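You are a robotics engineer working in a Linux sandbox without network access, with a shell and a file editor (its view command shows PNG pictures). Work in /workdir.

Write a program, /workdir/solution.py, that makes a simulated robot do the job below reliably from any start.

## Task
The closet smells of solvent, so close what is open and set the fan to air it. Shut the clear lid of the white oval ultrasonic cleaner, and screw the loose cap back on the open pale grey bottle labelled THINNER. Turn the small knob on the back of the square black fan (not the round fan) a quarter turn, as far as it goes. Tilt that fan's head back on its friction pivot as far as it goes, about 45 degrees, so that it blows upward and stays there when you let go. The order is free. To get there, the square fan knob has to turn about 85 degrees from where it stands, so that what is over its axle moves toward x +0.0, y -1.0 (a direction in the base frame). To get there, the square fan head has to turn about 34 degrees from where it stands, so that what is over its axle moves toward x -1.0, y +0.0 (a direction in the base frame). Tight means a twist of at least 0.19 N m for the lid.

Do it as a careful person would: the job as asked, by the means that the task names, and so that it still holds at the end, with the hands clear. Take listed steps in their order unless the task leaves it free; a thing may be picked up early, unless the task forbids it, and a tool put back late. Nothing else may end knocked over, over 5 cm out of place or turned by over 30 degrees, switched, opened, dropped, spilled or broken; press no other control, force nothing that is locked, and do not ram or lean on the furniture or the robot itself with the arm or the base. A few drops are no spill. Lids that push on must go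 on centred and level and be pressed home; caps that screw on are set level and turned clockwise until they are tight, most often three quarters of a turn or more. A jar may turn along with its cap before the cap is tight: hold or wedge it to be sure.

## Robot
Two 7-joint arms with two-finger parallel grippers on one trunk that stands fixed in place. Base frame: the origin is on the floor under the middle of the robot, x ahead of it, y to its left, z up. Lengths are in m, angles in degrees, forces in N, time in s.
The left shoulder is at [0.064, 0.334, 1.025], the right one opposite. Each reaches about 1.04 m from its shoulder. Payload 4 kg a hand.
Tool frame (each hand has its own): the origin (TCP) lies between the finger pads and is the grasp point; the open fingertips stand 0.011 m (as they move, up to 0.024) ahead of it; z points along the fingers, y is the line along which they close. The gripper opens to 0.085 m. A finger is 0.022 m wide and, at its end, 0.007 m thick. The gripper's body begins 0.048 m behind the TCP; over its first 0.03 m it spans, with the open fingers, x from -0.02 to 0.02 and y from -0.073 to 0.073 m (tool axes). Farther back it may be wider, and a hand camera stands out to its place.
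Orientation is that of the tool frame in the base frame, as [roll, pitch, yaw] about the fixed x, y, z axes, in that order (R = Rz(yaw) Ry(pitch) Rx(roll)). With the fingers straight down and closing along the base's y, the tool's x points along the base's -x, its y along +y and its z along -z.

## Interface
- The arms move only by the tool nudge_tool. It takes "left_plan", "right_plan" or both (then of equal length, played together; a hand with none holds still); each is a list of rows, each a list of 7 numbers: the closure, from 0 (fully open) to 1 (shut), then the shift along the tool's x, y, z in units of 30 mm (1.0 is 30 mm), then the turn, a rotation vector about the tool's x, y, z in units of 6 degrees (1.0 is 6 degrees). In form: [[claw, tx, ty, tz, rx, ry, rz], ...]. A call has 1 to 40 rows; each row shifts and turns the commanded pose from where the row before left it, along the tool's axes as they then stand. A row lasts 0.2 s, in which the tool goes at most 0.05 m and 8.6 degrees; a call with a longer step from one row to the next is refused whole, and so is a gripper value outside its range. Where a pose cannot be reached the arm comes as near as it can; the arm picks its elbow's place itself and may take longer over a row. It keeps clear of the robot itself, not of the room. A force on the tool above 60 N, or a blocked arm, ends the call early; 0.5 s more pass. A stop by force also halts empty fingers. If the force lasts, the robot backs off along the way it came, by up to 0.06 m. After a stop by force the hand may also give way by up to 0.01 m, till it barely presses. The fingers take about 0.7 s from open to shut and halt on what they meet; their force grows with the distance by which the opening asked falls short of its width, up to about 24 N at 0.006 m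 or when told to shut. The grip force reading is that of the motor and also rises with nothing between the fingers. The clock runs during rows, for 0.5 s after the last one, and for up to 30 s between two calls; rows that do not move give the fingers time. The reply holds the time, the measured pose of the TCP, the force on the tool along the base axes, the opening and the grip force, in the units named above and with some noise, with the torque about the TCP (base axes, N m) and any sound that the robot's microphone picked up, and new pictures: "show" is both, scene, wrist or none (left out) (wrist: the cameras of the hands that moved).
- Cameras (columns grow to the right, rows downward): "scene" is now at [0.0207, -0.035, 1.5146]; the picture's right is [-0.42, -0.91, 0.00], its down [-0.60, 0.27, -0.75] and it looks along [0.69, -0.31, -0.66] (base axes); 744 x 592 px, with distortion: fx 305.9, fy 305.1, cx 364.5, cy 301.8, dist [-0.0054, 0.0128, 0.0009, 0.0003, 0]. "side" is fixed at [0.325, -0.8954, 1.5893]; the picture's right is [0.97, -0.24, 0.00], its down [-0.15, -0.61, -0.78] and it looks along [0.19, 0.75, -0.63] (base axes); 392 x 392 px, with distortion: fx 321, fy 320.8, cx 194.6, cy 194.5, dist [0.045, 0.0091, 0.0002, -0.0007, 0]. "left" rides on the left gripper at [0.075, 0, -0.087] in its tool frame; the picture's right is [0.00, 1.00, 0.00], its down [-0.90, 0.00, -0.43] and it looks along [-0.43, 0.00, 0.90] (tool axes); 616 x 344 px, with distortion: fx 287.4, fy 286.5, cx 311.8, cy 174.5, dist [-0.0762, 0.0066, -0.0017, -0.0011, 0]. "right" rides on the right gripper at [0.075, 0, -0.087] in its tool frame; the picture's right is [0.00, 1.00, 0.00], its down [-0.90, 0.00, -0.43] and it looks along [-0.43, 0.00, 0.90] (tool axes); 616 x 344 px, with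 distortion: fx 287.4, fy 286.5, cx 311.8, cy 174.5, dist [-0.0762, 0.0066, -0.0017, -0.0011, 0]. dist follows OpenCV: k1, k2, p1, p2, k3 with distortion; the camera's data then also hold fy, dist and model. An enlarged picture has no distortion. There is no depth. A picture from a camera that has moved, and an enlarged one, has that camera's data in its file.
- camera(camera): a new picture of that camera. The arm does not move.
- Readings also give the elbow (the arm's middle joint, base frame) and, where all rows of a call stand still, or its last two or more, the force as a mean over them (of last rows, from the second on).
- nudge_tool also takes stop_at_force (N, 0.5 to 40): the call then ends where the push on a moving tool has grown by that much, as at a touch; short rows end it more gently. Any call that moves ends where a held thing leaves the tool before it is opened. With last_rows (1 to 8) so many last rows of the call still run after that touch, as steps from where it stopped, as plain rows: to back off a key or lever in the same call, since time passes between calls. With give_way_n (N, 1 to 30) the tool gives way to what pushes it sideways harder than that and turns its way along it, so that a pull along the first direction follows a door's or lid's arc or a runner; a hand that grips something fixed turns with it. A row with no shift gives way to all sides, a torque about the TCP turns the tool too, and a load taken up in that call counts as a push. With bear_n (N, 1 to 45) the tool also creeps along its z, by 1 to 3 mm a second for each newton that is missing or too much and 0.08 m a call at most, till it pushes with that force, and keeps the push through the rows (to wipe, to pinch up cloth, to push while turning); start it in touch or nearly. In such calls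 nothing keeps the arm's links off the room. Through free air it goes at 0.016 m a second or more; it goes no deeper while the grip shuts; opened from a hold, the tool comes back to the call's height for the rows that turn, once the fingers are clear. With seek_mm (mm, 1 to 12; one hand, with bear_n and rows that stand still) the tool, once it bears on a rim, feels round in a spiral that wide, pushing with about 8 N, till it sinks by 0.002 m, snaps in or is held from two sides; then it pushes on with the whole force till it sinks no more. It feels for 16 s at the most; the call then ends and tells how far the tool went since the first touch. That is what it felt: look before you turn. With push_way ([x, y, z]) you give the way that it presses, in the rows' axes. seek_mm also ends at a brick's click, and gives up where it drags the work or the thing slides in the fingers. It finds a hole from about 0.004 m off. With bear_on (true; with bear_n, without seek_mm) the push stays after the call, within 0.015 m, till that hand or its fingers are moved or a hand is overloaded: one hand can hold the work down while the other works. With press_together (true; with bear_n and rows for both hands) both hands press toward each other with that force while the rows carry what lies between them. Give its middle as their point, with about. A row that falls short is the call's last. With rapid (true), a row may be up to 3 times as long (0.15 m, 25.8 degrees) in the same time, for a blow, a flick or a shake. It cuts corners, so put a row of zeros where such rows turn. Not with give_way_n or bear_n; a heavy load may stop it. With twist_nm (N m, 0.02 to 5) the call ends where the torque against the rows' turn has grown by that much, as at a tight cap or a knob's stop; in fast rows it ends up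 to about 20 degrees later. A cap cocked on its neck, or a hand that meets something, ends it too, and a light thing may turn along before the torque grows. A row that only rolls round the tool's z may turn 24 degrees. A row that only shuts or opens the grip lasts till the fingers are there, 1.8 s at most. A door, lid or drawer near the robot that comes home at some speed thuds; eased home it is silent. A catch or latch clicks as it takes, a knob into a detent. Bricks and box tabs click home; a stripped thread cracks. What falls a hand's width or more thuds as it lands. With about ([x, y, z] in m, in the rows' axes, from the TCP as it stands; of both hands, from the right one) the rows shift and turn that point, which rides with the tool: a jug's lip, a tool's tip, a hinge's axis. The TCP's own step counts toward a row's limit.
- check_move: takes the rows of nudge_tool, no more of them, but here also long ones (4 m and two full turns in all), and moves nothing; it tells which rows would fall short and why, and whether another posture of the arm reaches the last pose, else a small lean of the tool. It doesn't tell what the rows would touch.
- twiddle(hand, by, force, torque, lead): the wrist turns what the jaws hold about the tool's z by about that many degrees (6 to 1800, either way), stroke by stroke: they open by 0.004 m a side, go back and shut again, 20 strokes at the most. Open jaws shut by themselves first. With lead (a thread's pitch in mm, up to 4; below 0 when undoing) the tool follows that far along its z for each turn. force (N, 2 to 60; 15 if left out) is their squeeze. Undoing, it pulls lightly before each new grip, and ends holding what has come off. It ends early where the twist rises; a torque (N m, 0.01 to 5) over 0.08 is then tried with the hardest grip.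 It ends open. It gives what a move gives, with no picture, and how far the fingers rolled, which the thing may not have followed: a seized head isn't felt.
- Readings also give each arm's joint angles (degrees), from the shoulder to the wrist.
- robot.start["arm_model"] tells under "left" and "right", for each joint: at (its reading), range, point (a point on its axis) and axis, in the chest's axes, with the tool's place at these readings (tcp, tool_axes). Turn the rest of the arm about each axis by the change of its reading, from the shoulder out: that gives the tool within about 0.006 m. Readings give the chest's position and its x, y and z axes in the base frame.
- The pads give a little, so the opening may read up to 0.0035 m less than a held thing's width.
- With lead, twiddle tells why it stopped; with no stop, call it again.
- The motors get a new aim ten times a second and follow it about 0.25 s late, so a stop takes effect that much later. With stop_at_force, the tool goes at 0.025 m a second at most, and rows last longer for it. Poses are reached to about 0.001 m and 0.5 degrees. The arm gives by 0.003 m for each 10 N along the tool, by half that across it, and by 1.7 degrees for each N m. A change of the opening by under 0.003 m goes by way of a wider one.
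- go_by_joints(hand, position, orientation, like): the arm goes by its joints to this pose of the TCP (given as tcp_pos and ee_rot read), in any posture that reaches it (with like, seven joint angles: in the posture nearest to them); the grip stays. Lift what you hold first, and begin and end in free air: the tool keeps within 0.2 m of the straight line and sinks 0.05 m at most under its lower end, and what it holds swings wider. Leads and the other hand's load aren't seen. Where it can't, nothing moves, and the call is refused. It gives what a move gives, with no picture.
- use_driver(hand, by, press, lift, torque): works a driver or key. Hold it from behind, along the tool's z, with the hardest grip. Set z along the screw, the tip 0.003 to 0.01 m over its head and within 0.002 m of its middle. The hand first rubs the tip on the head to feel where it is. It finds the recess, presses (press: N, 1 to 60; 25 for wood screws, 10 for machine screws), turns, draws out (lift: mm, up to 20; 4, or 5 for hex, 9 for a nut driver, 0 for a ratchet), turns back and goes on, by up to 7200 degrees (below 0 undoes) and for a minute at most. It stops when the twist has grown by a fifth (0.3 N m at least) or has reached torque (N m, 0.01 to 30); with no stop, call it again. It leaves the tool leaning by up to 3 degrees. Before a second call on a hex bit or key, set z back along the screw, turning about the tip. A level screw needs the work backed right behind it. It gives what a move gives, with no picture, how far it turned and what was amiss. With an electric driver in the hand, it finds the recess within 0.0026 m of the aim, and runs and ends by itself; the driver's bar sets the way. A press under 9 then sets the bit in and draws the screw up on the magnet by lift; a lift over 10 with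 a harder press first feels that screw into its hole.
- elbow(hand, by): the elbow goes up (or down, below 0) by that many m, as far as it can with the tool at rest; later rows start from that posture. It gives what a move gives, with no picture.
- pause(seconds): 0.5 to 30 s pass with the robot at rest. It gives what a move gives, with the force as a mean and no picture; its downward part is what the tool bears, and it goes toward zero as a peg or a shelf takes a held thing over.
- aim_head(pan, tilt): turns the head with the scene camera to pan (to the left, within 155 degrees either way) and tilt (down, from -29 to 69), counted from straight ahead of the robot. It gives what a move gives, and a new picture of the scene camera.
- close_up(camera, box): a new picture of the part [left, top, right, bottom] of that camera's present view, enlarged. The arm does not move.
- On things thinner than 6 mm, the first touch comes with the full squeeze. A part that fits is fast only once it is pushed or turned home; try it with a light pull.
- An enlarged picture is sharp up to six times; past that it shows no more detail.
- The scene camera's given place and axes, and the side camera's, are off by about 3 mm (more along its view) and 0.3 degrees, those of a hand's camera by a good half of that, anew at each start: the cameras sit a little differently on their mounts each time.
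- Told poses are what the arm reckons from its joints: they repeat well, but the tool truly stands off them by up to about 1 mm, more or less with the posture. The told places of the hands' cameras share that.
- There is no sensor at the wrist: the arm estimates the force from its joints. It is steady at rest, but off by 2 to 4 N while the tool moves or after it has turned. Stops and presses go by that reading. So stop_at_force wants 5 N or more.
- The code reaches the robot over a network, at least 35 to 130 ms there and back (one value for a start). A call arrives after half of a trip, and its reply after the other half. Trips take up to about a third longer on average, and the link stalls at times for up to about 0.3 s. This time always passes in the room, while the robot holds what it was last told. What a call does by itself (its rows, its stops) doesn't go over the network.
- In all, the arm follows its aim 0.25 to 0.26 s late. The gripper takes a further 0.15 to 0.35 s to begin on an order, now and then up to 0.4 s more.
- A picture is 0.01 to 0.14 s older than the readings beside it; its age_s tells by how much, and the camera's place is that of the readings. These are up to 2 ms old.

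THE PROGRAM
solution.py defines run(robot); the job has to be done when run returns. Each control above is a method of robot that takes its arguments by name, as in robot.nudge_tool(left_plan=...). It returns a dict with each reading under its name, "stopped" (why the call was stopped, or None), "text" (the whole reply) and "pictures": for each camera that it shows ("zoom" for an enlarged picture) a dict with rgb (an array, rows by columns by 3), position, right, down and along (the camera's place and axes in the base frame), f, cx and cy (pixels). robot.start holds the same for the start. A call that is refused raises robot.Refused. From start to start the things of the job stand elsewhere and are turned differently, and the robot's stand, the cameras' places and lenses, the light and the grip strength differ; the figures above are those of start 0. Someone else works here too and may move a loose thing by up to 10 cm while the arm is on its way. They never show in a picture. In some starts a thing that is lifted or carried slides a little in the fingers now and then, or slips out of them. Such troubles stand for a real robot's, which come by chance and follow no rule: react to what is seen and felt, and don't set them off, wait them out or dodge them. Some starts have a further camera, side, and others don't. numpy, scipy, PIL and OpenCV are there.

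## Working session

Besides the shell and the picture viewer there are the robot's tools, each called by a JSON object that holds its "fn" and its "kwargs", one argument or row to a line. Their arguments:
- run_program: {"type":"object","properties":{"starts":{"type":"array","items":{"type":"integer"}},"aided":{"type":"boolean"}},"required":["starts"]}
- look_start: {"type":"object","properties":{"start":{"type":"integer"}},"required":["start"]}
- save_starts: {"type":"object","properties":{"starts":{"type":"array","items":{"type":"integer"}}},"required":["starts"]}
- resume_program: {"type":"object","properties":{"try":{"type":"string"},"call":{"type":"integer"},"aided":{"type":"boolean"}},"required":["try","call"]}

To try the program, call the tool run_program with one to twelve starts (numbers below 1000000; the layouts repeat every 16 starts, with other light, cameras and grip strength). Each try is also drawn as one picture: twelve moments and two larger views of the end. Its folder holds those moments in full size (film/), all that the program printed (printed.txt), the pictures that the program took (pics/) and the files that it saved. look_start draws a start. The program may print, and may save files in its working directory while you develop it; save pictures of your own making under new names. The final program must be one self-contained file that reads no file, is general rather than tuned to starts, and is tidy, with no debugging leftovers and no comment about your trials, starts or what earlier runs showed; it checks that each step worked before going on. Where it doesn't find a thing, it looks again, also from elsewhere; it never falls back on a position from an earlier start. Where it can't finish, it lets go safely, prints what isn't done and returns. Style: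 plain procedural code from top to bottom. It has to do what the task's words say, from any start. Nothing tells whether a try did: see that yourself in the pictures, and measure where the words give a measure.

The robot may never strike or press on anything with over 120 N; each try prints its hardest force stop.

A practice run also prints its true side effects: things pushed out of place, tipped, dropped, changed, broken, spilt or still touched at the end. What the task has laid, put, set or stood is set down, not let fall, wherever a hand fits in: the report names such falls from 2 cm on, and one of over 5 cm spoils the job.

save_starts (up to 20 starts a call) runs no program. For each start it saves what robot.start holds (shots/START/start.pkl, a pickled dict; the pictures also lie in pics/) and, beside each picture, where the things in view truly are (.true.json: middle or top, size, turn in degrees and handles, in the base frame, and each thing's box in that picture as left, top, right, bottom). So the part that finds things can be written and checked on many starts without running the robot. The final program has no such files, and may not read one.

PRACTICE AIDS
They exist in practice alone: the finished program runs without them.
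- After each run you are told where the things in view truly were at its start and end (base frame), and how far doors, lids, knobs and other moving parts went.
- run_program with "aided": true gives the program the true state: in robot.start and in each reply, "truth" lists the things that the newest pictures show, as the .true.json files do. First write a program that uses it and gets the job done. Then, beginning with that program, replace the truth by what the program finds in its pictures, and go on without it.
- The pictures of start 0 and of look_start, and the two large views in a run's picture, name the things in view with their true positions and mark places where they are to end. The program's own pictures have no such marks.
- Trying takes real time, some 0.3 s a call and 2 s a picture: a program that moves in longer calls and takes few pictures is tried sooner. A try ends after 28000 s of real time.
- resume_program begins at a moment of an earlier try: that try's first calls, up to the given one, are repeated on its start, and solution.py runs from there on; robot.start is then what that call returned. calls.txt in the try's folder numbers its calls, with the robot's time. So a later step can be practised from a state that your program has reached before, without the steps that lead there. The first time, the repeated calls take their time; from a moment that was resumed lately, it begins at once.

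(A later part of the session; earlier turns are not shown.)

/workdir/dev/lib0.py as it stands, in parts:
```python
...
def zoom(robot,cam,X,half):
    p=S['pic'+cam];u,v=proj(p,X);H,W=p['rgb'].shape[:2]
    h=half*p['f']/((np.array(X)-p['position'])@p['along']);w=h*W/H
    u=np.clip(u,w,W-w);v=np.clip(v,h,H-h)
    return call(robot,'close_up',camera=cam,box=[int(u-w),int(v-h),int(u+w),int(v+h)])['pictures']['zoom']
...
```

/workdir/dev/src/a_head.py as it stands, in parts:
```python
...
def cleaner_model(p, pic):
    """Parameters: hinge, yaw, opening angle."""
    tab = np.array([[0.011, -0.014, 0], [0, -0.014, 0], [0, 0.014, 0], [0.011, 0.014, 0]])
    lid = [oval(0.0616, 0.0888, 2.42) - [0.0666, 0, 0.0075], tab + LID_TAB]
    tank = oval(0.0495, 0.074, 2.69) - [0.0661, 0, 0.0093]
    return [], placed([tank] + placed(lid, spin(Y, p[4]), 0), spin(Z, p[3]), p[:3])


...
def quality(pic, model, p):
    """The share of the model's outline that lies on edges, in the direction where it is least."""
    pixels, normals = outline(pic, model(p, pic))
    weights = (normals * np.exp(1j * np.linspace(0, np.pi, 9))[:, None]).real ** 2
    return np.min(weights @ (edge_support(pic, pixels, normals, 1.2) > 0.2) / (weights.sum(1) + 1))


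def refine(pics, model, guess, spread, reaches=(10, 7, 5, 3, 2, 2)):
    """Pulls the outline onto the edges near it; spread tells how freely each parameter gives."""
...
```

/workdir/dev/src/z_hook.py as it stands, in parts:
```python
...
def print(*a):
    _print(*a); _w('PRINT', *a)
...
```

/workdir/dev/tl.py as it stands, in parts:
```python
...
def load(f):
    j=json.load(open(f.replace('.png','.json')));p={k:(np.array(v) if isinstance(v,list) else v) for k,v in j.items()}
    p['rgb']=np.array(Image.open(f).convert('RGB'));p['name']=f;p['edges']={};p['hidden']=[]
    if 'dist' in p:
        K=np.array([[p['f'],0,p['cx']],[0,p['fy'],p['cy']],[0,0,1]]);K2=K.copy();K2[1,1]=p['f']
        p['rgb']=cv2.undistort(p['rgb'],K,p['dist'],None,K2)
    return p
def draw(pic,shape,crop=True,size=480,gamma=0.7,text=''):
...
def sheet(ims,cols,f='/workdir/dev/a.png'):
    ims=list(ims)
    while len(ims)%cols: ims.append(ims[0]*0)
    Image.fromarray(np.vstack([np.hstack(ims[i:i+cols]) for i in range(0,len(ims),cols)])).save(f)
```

```bash
cd /workdir/runs; sed -n 1,60p 012_start26/log.txt | sed -E 's/ q \[[^]]*\]//' | cut -c1-220; ls 012_start26/pics | head -20
```

```text
      TRUE ultrasonic cleaner lid [0.918, -0.237, 0.99] 94.0
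      TRUE thinner bottle [0.562, 0.071, 0.894] 86.0 0
      TRUE square fan knob [0.537, -0.479, 0.936] 0.0
      TRUE square fan head [0.572, -0.52, 0.895] 8.0
      TRUE lid [0.5, 0.11, 0.811] -90.0 0
== let_go
1 go_by l 0 t 2.7 p [0.3994, 0.3205, 1.15] r [-179.9, -0.1, -135.3] F [0.6, -2.3, 1.3] Mz 0.07 0.09 w 0.0853 0.1
2 go_by r 0 t 9.6 p [0.4202, -0.5503, 1.1796] r [179.9, -0.1, 0.1] F [1.8, -1.3, 0.2] Mz 0.53 -0.04 w 0.0853 0.1
      TRUE square fan [0.57, -0.52, 0.853] 90.0 0
== shut_cleaner
3 aim_head 
4 close_up scene
   -> search cleaner_model 0.81 [ 0.9248 -0.2329  0.9224  0.0585 94.0478]
5 close_up scene
   -> search cleaner_model 0.82 [ 0.9233 -0.2326  0.9234  0.0276 93.7985]
6 go_by r 0 t 19.7 p [0.7533, -0.2024, 1.1232] r [135.0, 0.1, 89.9] F [1.2, -1.9, -2.5] Mz 0.44 0.08 w 0.0853 0.0
7 nudge r 1 t 20.6 p [0.7532, -0.2028, 1.1237] r [134.9, 0.0, 89.9] F [1.5, -2.2, -1.2] Mz 0.43 0.09 w 0.0853 0.0
8 close_up right
   -> search cleaner_model 0.37 [ 2.3032 -0.7689  0.9211 19.0893 -1.6371]
PRINT Trouble in shutting the cleaner's lid: the right camera does not show the cleaner where it was.
== let_go
9 go_by r 0 t 25.9 p [0.42, -0.5504, 1.1802] r [179.8, 0.0, 0.1] F [2.8, -3.7, -0.1] Mz 0.4 0.14 w 0.0853 0.1
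== shut_cleaner
10 close_up scene
   -> search cleaner_model 0.81 [ 0.9248 -0.2328  0.9224  0.0638 94.0226]
11 close_up scene
   -> search cleaner_model 0.82 [ 0.9233 -0.2326  0.9235  0.0252 93.6608]
12 go_by r 0 t 35.7 p [0.7535, -0.2025, 1.1231] r [135.2, 0.0, 89.9] F [0.1, -2.9, -1.3] Mz 0.46 -0.02 w 0.0853 0.1
13 nudge r 1 t 36.5 p [0.7534, -0.2029, 1.1233] r [135.2, 0.0, 89.9] F [-0.1, -3.7, -2.1] Mz 0.48 0.02 w 0.0853 0.0
14 close_up right
   -> search cleaner_model 0.38 [ 2.2995 -0.7491  0.9212 29.4607 -0.8785]
PRINT Trouble in shutting the cleaner's lid: the right camera does not show the cleaner where it was.
== let_go
15 go_by r 0 t 41.7 p [0.4199, -0.5505, 1.1802] r [179.9, 0.1, -0.1] F [2.3, -4.0, -1.3] Mz 0.42 0.1 w 0.0853 0.1
== shut_cleaner
16 close_up scene
   -> search cleaner_model 0.82 [ 0.9248 -0.2328  0.9225  0.0429 94.0501]
17 close_up scene
   -> search cleaner_model 0.83 [ 0.9233 -0.2326  0.9235  0.0232 93.715 ]
18 go_by r 0 t 51.3 p [0.7532, -0.2024, 1.1231] r [135.2, 0.1, 90.2] F [0.4, -2.3, -1.8] Mz 0.42 0.12 w 0.0853 0.0
19 nudge r 1 t 52.1 p [0.7533, -0.2024, 1.1231] r [135.2, 0.1, 90.2] F [0.2, -1.9, -2.2] Mz 0.39 0.16 w 0.0853 0.1
20 close_up right
   -> search cleaner_model 0.42 [ 2.3068 -0.7446  0.9211 29.0433 -1.2221]
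PRINT Trouble in shutting the cleaner's lid: the right camera does not show the cleaner where it was.
PRINT Not done: shutting the cleaner's lid.
== let_go
21 go_by r 0 t 57.5 p [0.42, -0.5504, 1.1799] r [179.9, -0.1, -0.1] F [2.9, -3.0, -0.6] Mz 0.47 0.17 w 0.0853 0.1
== turn_knob
22 aim_head 
23 close_up scene
   -> search fan_model 0.96 [ 0.5769 -0.5198  0.8981  0.2201  6.7518]
24 close_up scene
   -> search fan_model 0.97 [ 0.576  -0.5191  0.899   0.3341  6.7237]
25 close_up scene
   -> knob_angle 0.5
26 go_by r 0 t 73.2 p [0.491, -0.5198, 1.0642] r [179.9, -21.9, 0.4] F [1.2, -4.6, -1.5] Mz 0.56 0.19 w 0.0853 0.1
27 close_up right
   -> search fan_model 0.96 [ 0.5704 -0.5177  0.8949  0.1222  8.0508]
28 nudge r 1 t 77.8 p [0.4909, -0.5198, 1.0642] r [179.9, -21.9, 0.4] F [0.8, -4.0, -1.7] Mz 0.53 0.21 w 0.0397 0.0
29 nudge r 10 t 80.7 p [0.5176, -0.4655, 0.94] r [121.2, -11.1, 5.0] F [3.6, -3.9, -1.9] Mz -0.09 0.31 w 0.0397 0.0
000_left.json
000_left.png
000_right.json
000_right.png
000_scene.json
000_scene.png
000_side.json
000_side.png
004_scene.json
004_scene.png
005_zoom.json
005_zoom.png
006_zoom.json
006_zoom.png
010_zoom.json
010_zoom.png
013_zoom.json
013_zoom.png
014_zoom.json
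014_zoom.png
```

View /workdir/runs/012_start26/film.png

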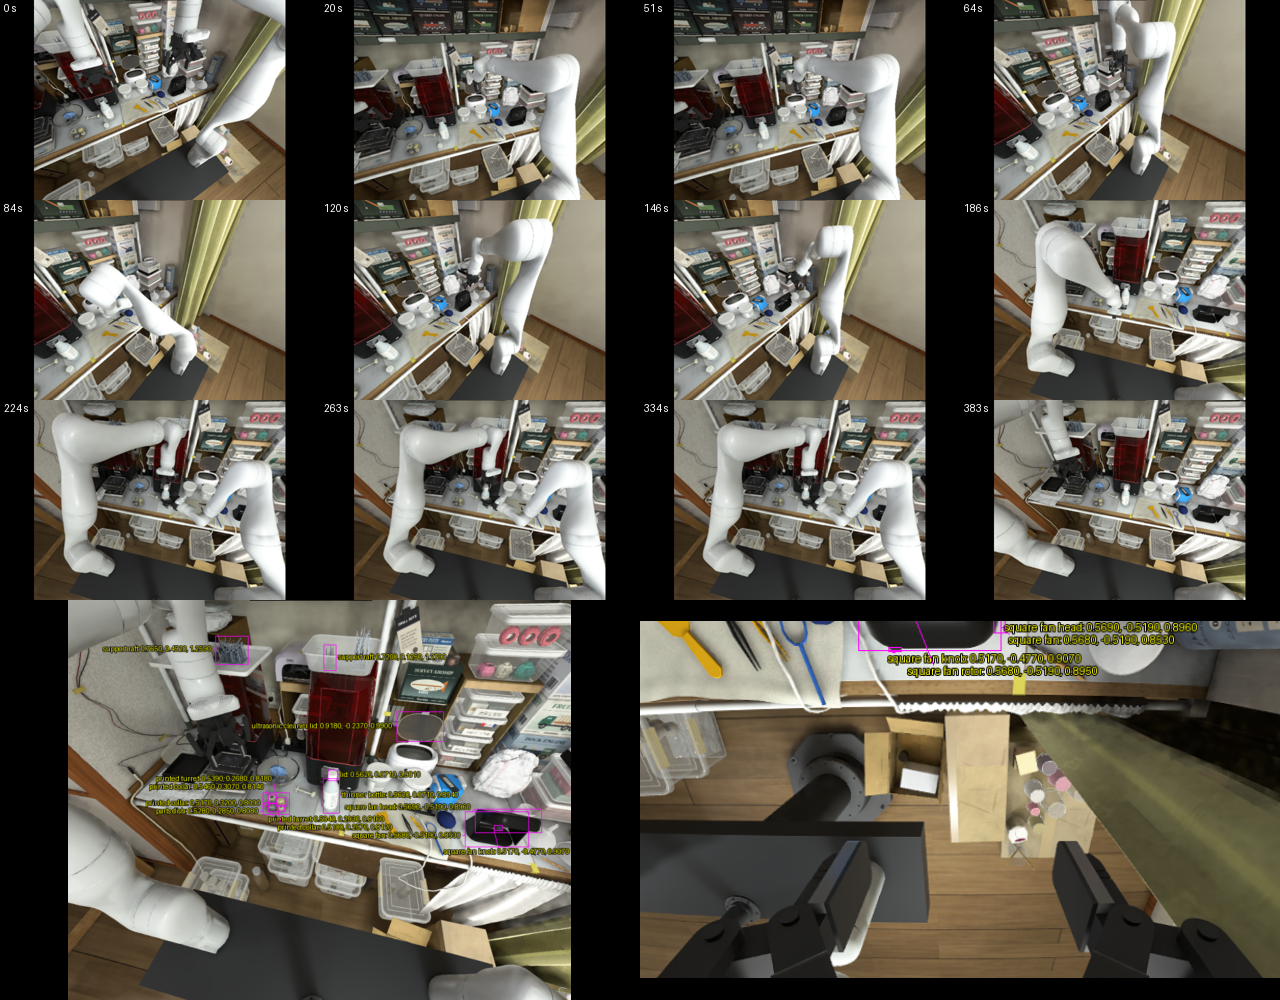

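```bash
cd /workdir/dev; cat > t3.py <<'E'
from tl import *
ims=[]
for s,g in ((26,[0.9233,-0.2326,0.9234,0.0276,93.7985]),(33,None),(8,None),(14,None)):
    L=open(R+f'012_start{s}/log.txt').read().split('\n')
    g=[l for l in L if 'cleaner_model' in l][1]; g=np.array(g[g.index('[')+1:-1].split(),float)
    fs=sorted(glob.glob(R+f'012_start{s}/pics/*zoom.png'))
    pic=load(fs[2])
    p=refine([pic],cleaner_model,g,[0.01,0.01,0.003,3,3],(16,12,9,7,5,3,2,2))
    print(s,g,p,quality(pic,cleaner_model,p),pic['f'])
    ims+= [draw(pic,cleaner_model(p,pic),crop=False,size=620)]
sheet(ims,2)
E
python3 t3.py
```

```text
26 [ 0.9233 -0.2326  0.9234  0.0276 93.7985] [ 0.9145 -0.2346  0.9176  0.2769 95.0522] 0.813315206947864 338.6
33 [ 0.8617 -0.2375  0.919  -0.2462 93.9591] [ 0.8678 -0.2367  0.9207 -0.0683 94.3113] 0.8563053995850372 338.6
8 [ 0.8083 -0.2852  0.9228  0.6586 94.129 ] [ 0.8161 -0.2862  0.9212  0.0234 94.7623] 0.788504160160267 338.6
14 [ 0.8675 -0.2867  0.9206 -0.0952 94.0933] [ 0.8674 -0.2883  0.9222 -0.3505 94.3293] 0.8476067327389911 337.8
```

View /workdir/dev/a.png

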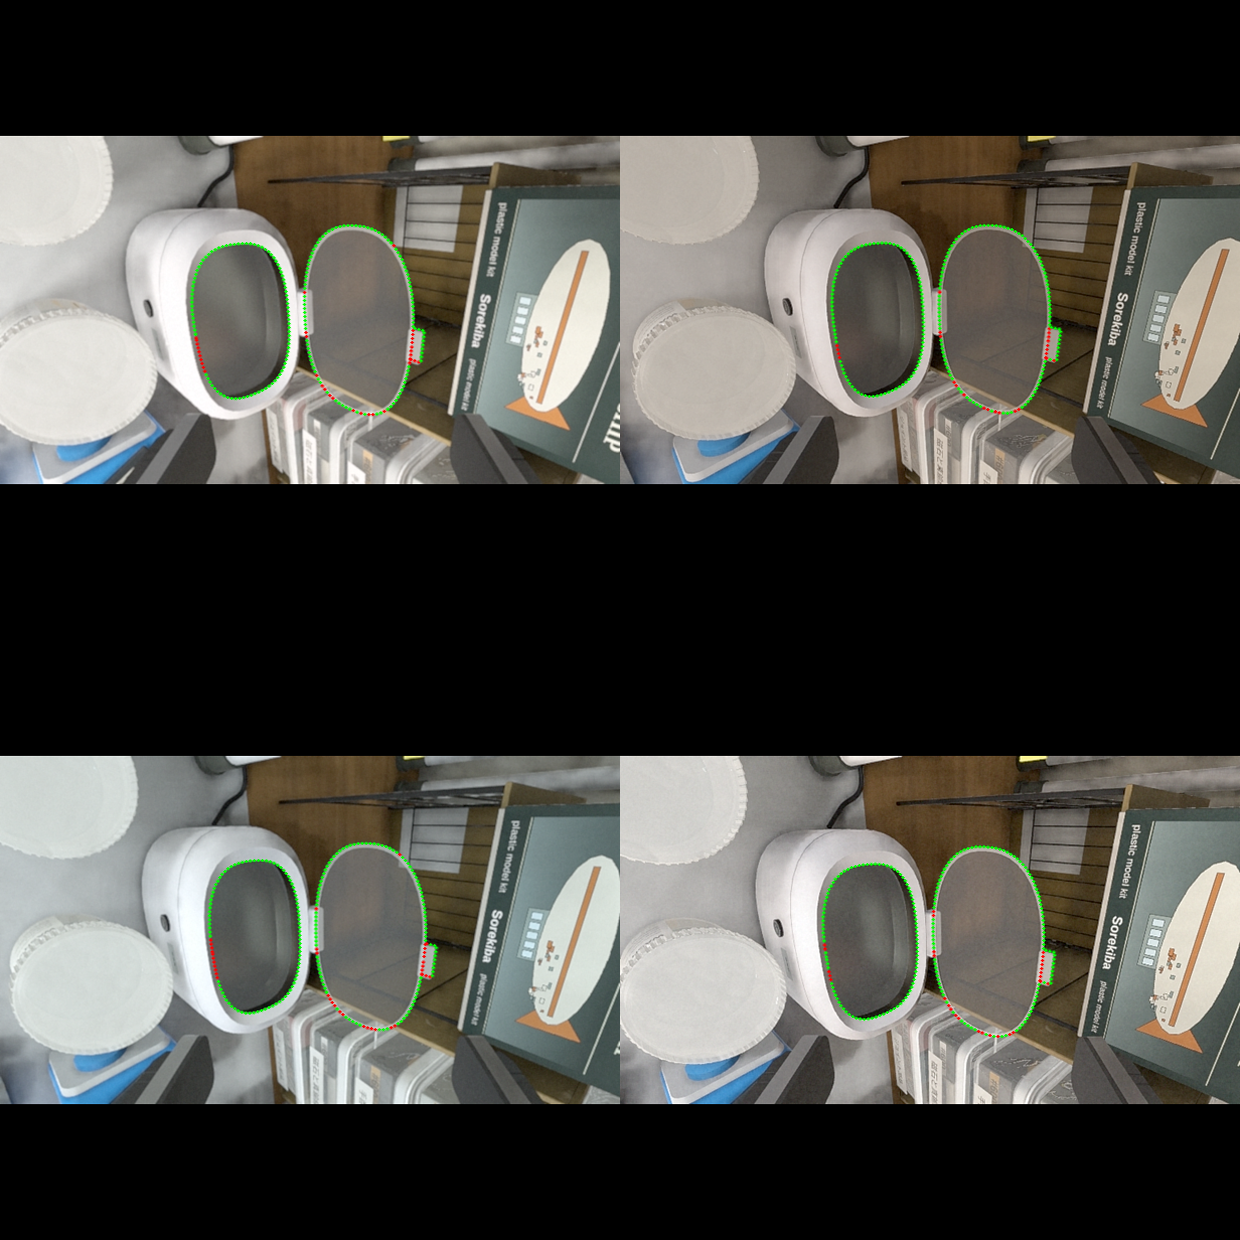

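```bash
cd /workdir/runs; awk '/== tilt_fan/,/== cap_bottle/' 012_start8/log.txt | cut -c1-260 | grep -v "knob"; awk '/== shut_cleaner/,/== turn_knob/' 012_start8/log.txt | cut -c1-260 | head -32
```

```text
== tilt_fan
39 close_up scene
   -> search fan_model 0.95 [ 0.4624 -0.5649  0.8978  3.011   1.2184]
40 close_up scene
   -> search fan_model 0.98 [ 0.4617 -0.5643  0.8985  3.0688  1.2568]
41 go_by r 0 t 112.7 p [0.3767, -0.5693, 1.0635] r [-179.9, -21.8, 3.1] F [-3.0, 2.1, -3.0] Mz 0.65 0.08 w 0.0401 0.1 q [-46, 2, 4, 105, -20, 61, 62]
42 close_up right
   -> search fan_model 0.96 [ 0.4698 -0.5708  0.8975  2.5842  3.2698]
43 nudge r 1 t 116.8 p [0.377, -0.5692, 1.0634] r [-179.9, -21.8, 3.1] F [-1.7, 1.9, -3.9] Mz 0.58 0.08 w 0.0748 0.1 q [-46, 2, 4, 105, -20, 61, 62]
      TRUE square fan head [0.47, -0.57, 0.895] 3.4
44 go_by r 0 t 122.9 p [0.4622, -0.6053, 1.0544] r [-176.5, 18.1, -86.4] F [-0.9, 2.3, -4.3] Mz 0.37 0.04 w 0.0748 0.1 q [-42, 32, 3, 63, -16, 95, -41]
45 nudge r 9 t 125.4 p [0.4659, -0.5739, 0.9592] r [-176.5, 18.1, -86.3] F [-0.5, 1.3, -3.7] Mz 0.19 0.03 w 0.0748 0.1 q [-40, 33, 0, 79, -16, 77, -40]
46 nudge r 1 t 127.2 p [0.4667, -0.5737, 0.9596] r [-176.8, 17.9, -86.4] F [-0.6, 0.6, -4.3] Mz 0.19 0.03 w 0.0439 23.9 q [-40, 33, 1, 79, -15, 78, -41]
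      TRUE square fan head [0.47, -0.57, 0.895] 3.7
      TRUE square fan [0.468, -0.57, 0.854] 93.0 0
47 nudge r 8 t 129.4 p [0.4444, -0.5751, 0.9545] r [-154.6, 16.3, -79.8] F [-0.3, -0.4, -2.4] Mz 0.29 0.07 w 0.0439 23.8 q [-56, 25, -5, 99, -32, 60, -14]
      TRUE square fan head [0.471, -0.57, 0.896] 24.9
      TRUE square fan [0.469, -0.57, 0.853] 93.0 0
48 nudge r 6 t 131.1 p [0.434, -0.5757, 0.9481] r [-142.5, 14.2, -76.3] F [-1.1, 1.1, -2.0] Mz 0.22 0.01 w 0.0439 24.0 q [-66, 25, -9, 108, -45, 55, 6]
      TRUE square fan head [0.472, -0.57, 0.896] 36.7
      TRUE square fan [0.47, -0.57, 0.853] 93.0 0
49 nudge r 5 t 132.7 p [0.4269, -0.576, 0.942] r [-134.2, 12.5, -74.6] F [0.2, 1.0, 1.1] Mz 0.2 0.08 w 0.0439 23.1 q [-74, 28, -12, 114, -54, 53, 22]
      TRUE square fan head [0.472, -0.57, 0.896] 45.0
      TRUE square fan [0.471, -0.57, 0.853] 93.0 0
50 nudge r 4 t 134.2 p [0.4238, -0.5758, 0.941] r [-131.4, 12.2, -74.2] F [-0.4, -0.3, 12.5] Mz 0.43 0.07 w 0.0439 23.8 q [-78, 29, -15, 115, -56, 53, 27]
      TRUE square fan head [0.47, -0.57, 0.897] 45.0
      TRUE square fan [0.469, -0.57, 0.854] 93.0 1
51 nudge r 1 t 136.0 p [0.4239, -0.5758, 0.941] r [-131.5, 12.2, -74.2] F [-2.0, 0.3, -6.4] Mz 0.07 0.06 w 0.0755 0.0 q [-77, 29, -15, 115, -56, 53, 26]
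      TRUE square fan head [0.472, -0.57, 0.896] 45.0
      TRUE square fan [0.47, -0.57, 0.853] 93.0 0
52 nudge r 5 t 138.4 p [0.405, -0.6075, 1.0318] r [-153.4, 16.7, -79.4] F [-3.1, 1.1, -6.8] Mz 0.26 0.05 w 0.0755 0.1 q [-53, 21, 8, 91, -34, 77, -10]
PRINT Trouble in tilting the fan's head: the right hand did not arrive (fell short).
== let_go
53 nudge r 1 t 140.3 p [0.405, -0.6075, 1.0318] r [-153.4, 16.7, -79.4] F [-2.7, 1.2, -6.2] Mz 0.24 0.03 w 0.0853 0.0 q [-53, 21, 8, 91, -34, 77, -10]
54 nudge r 5 t 141.9 p [0.3804, -0.6278, 1.0834] r [-153.4, 16.6, -79.5] F [-1.8, 2.0, -7.0] Mz 0.14 0.03 w 0.0853 0.1 q [-56, 19, 9, 84, -32, 87, -12]
55 nudge r 1 t 142.7 p [0.3818, -0.6276, 1.0835] r [-153.4, 16.7, -79.4] F [-2.6, 1.7, -5.8] Mz 0.08 0.02 w 0.0853 0.1 q [-56, 19, 9, 83, -33, 87, -12]
56 go_by r 0 t 145.7 p [0.42, -0.55, 1.1802] r [-180.0, -0.2, 0.2] F [-2.3, 2.3, -3.7] Mz 0.61 -0.02 w 0.0853 0.0 q [-33, 15, -2, 63, 0, 100, 31]
== tilt_fan
57 close_up scene
   -> search fan_model 0.86 [ 0.4634 -0.5641  0.8995  3.2852 46.1666]
58 close_up scene
   -> search fan_model 0.85 [ 0.4626 -0.5633  0.9002  3.2376 46.1402]
59 go_by r 0 t 157.8 p [0.3781, -0.5685, 1.0657] r [179.9, -21.8, 3.1] F [-2.8, 3.0, -4.6] Mz 0.36 0.01 w 0.0853 0.0 q [-48, 2, 1, 104, -20, 61, 61]
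60 close_up right
   -> search fan_model 0.98 [ 0.4714 -0.5708  0.8975  2.5071 45.5057]
== let_go
61 nudge r 1 t 161.3 p [0.3781, -0.5685, 1.0654] r [180.0, -21.7, 3.1] F [-2.1, 3.7, -5.1] Mz 0.39 0.0 w 0.0853 0.1 q [-48, 2, 1, 104, -20, 61, 61]
62 nudge r 5 t 162.8 p [0.3551, -0.5692, 1.1214] r [179.9, -21.8, 3.1] F [-2.3, 2.5, -6.6] Mz 0.35 -0.01 w 0.0853 0.1 q [-50, -1, 3, 97, -18, 71, 61]
63 nudge r 1 t 163.6 p [0.3558, -0.5699, 1.121] r [-180.0, -21.7, 3.1] F [-2.8, 1.8, -7.7] Mz 0.5 -0.03 w 0.0853 0.0 q [-50, -1, 3, 97, -18, 71, 61]
64 go_by r 0 t 165.9 p [0.4201, -0.5496, 1.1796] r [-179.8, -0.1, 0.1] F [-3.3, 2.8, -5.3] Mz 0.47 -0.02 w 0.0853 0.1 q [-31, 15, 0, 63, 0, 100, 32]
== cap_bottle
== shut_cleaner
3 aim_head 
4 close_up scene
   -> search cleaner_model 0.87 [ 0.809  -0.2854  0.9222  0.6271 94.3204]
5 close_up scene
   -> search cleaner_model 0.87 [ 0.8083 -0.2852  0.9228  0.6586 94.129 ]
6 go_by r 0 t 23.5 p [0.6378, -0.2569, 1.123] r [135.0, -0.1, 90.4] F [-1.4, 2.4, -1.5] Mz 0.38 0.09 w 0.0853 0.1 q [9, 9, -1, 99, 16, 28, 67]
7 nudge r 1 t 24.2 p [0.6378, -0.2572, 1.1231] r [135.0, -0.2, 90.4] F [-0.9, 2.4, -1.5] Mz 0.43 0.08 w 0.0853 0.1 q [9, 9, -1, 99, 16, 28, 67]
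8 close_up right
   -> search cleaner_model 0.79 [ 0.8162 -0.2862  0.9211  0.0359 94.8115]
9 nudge r 1 t 26.7 p [0.6378, -0.2573, 1.1231] r [135.0, -0.1, 90.9] F [-0.1, 2.2, -1.0] Mz 0.3 0.09 w 0.0564 0.1 q [8, 9, -2, 99, 15, 28, 69]
10 nudge r 4 t 28.2 p [0.7778, -0.2878, 1.0747] r [135.2, 0.0, 90.5] F [-3.4, 3.0, -2.7] Mz 0.23 0.1 w 0.0564 0.0 q [1, 29, -4, 79, 11, 27, 77]
11 nudge r 5 t 29.8 p [0.8134, -0.2857, 1.0399] r [134.8, 0.1, 90.5] F [-3.0, 1.2, -1.4] Mz 0.42 0.14 w 0.0564 0.1 q [2, 35, -3, 75, 12, 24, 76]
12 nudge r 7 t 31.8 p [0.7548, -0.2865, 1.0268] r [135.1, 0.0, 90.6] F [-1.7, 3.1, -1.7] Mz 0.08 0.12 w 0.0564 0.0 q [3, 28, -2, 89, 13, 17, 74]
      TRUE ultrasonic cleaner lid [0.794, -0.287, 0.986] 72.9
13 nudge r 1 t 33.1 p [0.7547, -0.2866, 1.0265] r [135.1, 0.0, 90.6] F [-1.4, 1.8, -1.3] Mz 0.21 0.13 w 0.0323 0.1 q [3, 28, -2, 89, 13, 17, 74]
      TRUE ultrasonic cleaner lid [0.787, -0.287, 0.983] 66.7
14 nudge r 18 t 37.3 p [0.6958, -0.2866, 0.9502] r [134.7, -0.1, 90.6] F [-4.1, 1.3, 1.9] Mz 0.38 0.15 w 0.0343 4.0 q [11, 28, 8, 107, 16, -1, 68]
      TRUE ultrasonic cleaner lid [0.749, -0.287, 0.933] 11.5
15 nudge r 11 t 38.5 p [0.6906, -0.2868, 0.9467] r [135.2, 0.0, 90.6] F [-2.5, 2.1, -1.0] Mz 0.38 0.14 w 0.0323 0.8 q [11, 28, 8, 108, 16, -1, 68] stopped in row 4 (right hand): the held thing left the tool; the commanded pose is now the measured one
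      TRUE ultrasonic cleaner lid [0.748, -0.287, 0.929] 8.6
PRINT Trouble in shutting the cleaner's lid: the right hand did not arrive (stopped in row 4 (right hand): the held thing left the tool; the commanded pose is now the measured one).
== let_go
16 nudge r 1 t 39.8 p [0.6906, -0.2869, 0.9469] r [135.2, 0.0, 90.6] F [-0.7, 2.2, -3.3] Mz 0.06 0.12 w 0.0544 0.2 q [11, 28, 8, 108, 16, -1, 68]
      TRUE ultrasonic cleaner lid [0.748, -0.287, 0.922] 2.4
17 nudge r 4 t 41.2 p [0.6488, -0.2875, 0.9897] r [135.1, 0.0, 90.6] F [-2.1, 2.0, -1.9] Mz 0.26 0.17 w 0.0544 0.0 q [12, 19, 8, 113, 16, 2, 68] heard: thud
      TRUE ultrasonic cleaner lid [0.748, -0.287, 0.919] -0.0
18 nudge r 3 t 42.3 p [0.6474, -0.2873, 1.0798] r [135.2, 0.0, 90.6] F [-1.7, 3.3, -1.6] Mz 0.12 0.15 w 0.0544 0.2 q [4, 12, -2, 103, 13, 20, 73]
19 go_by r 0 t 47.2 p [0.42, -0.5505, 1.1795] r [179.9, -0.1, -0.1] F [-1.0, 4.3, -4.7] Mz 0.47 0.05 w 0.0544 0.1 q [-29, 15, 2, 63, 0, 100, 32]
== shut_cleaner
20 close_up scene
   -> search cleaner_model 0.73 [ 0.8087 -0.284   0.9229  1.8031  3.9276]
```

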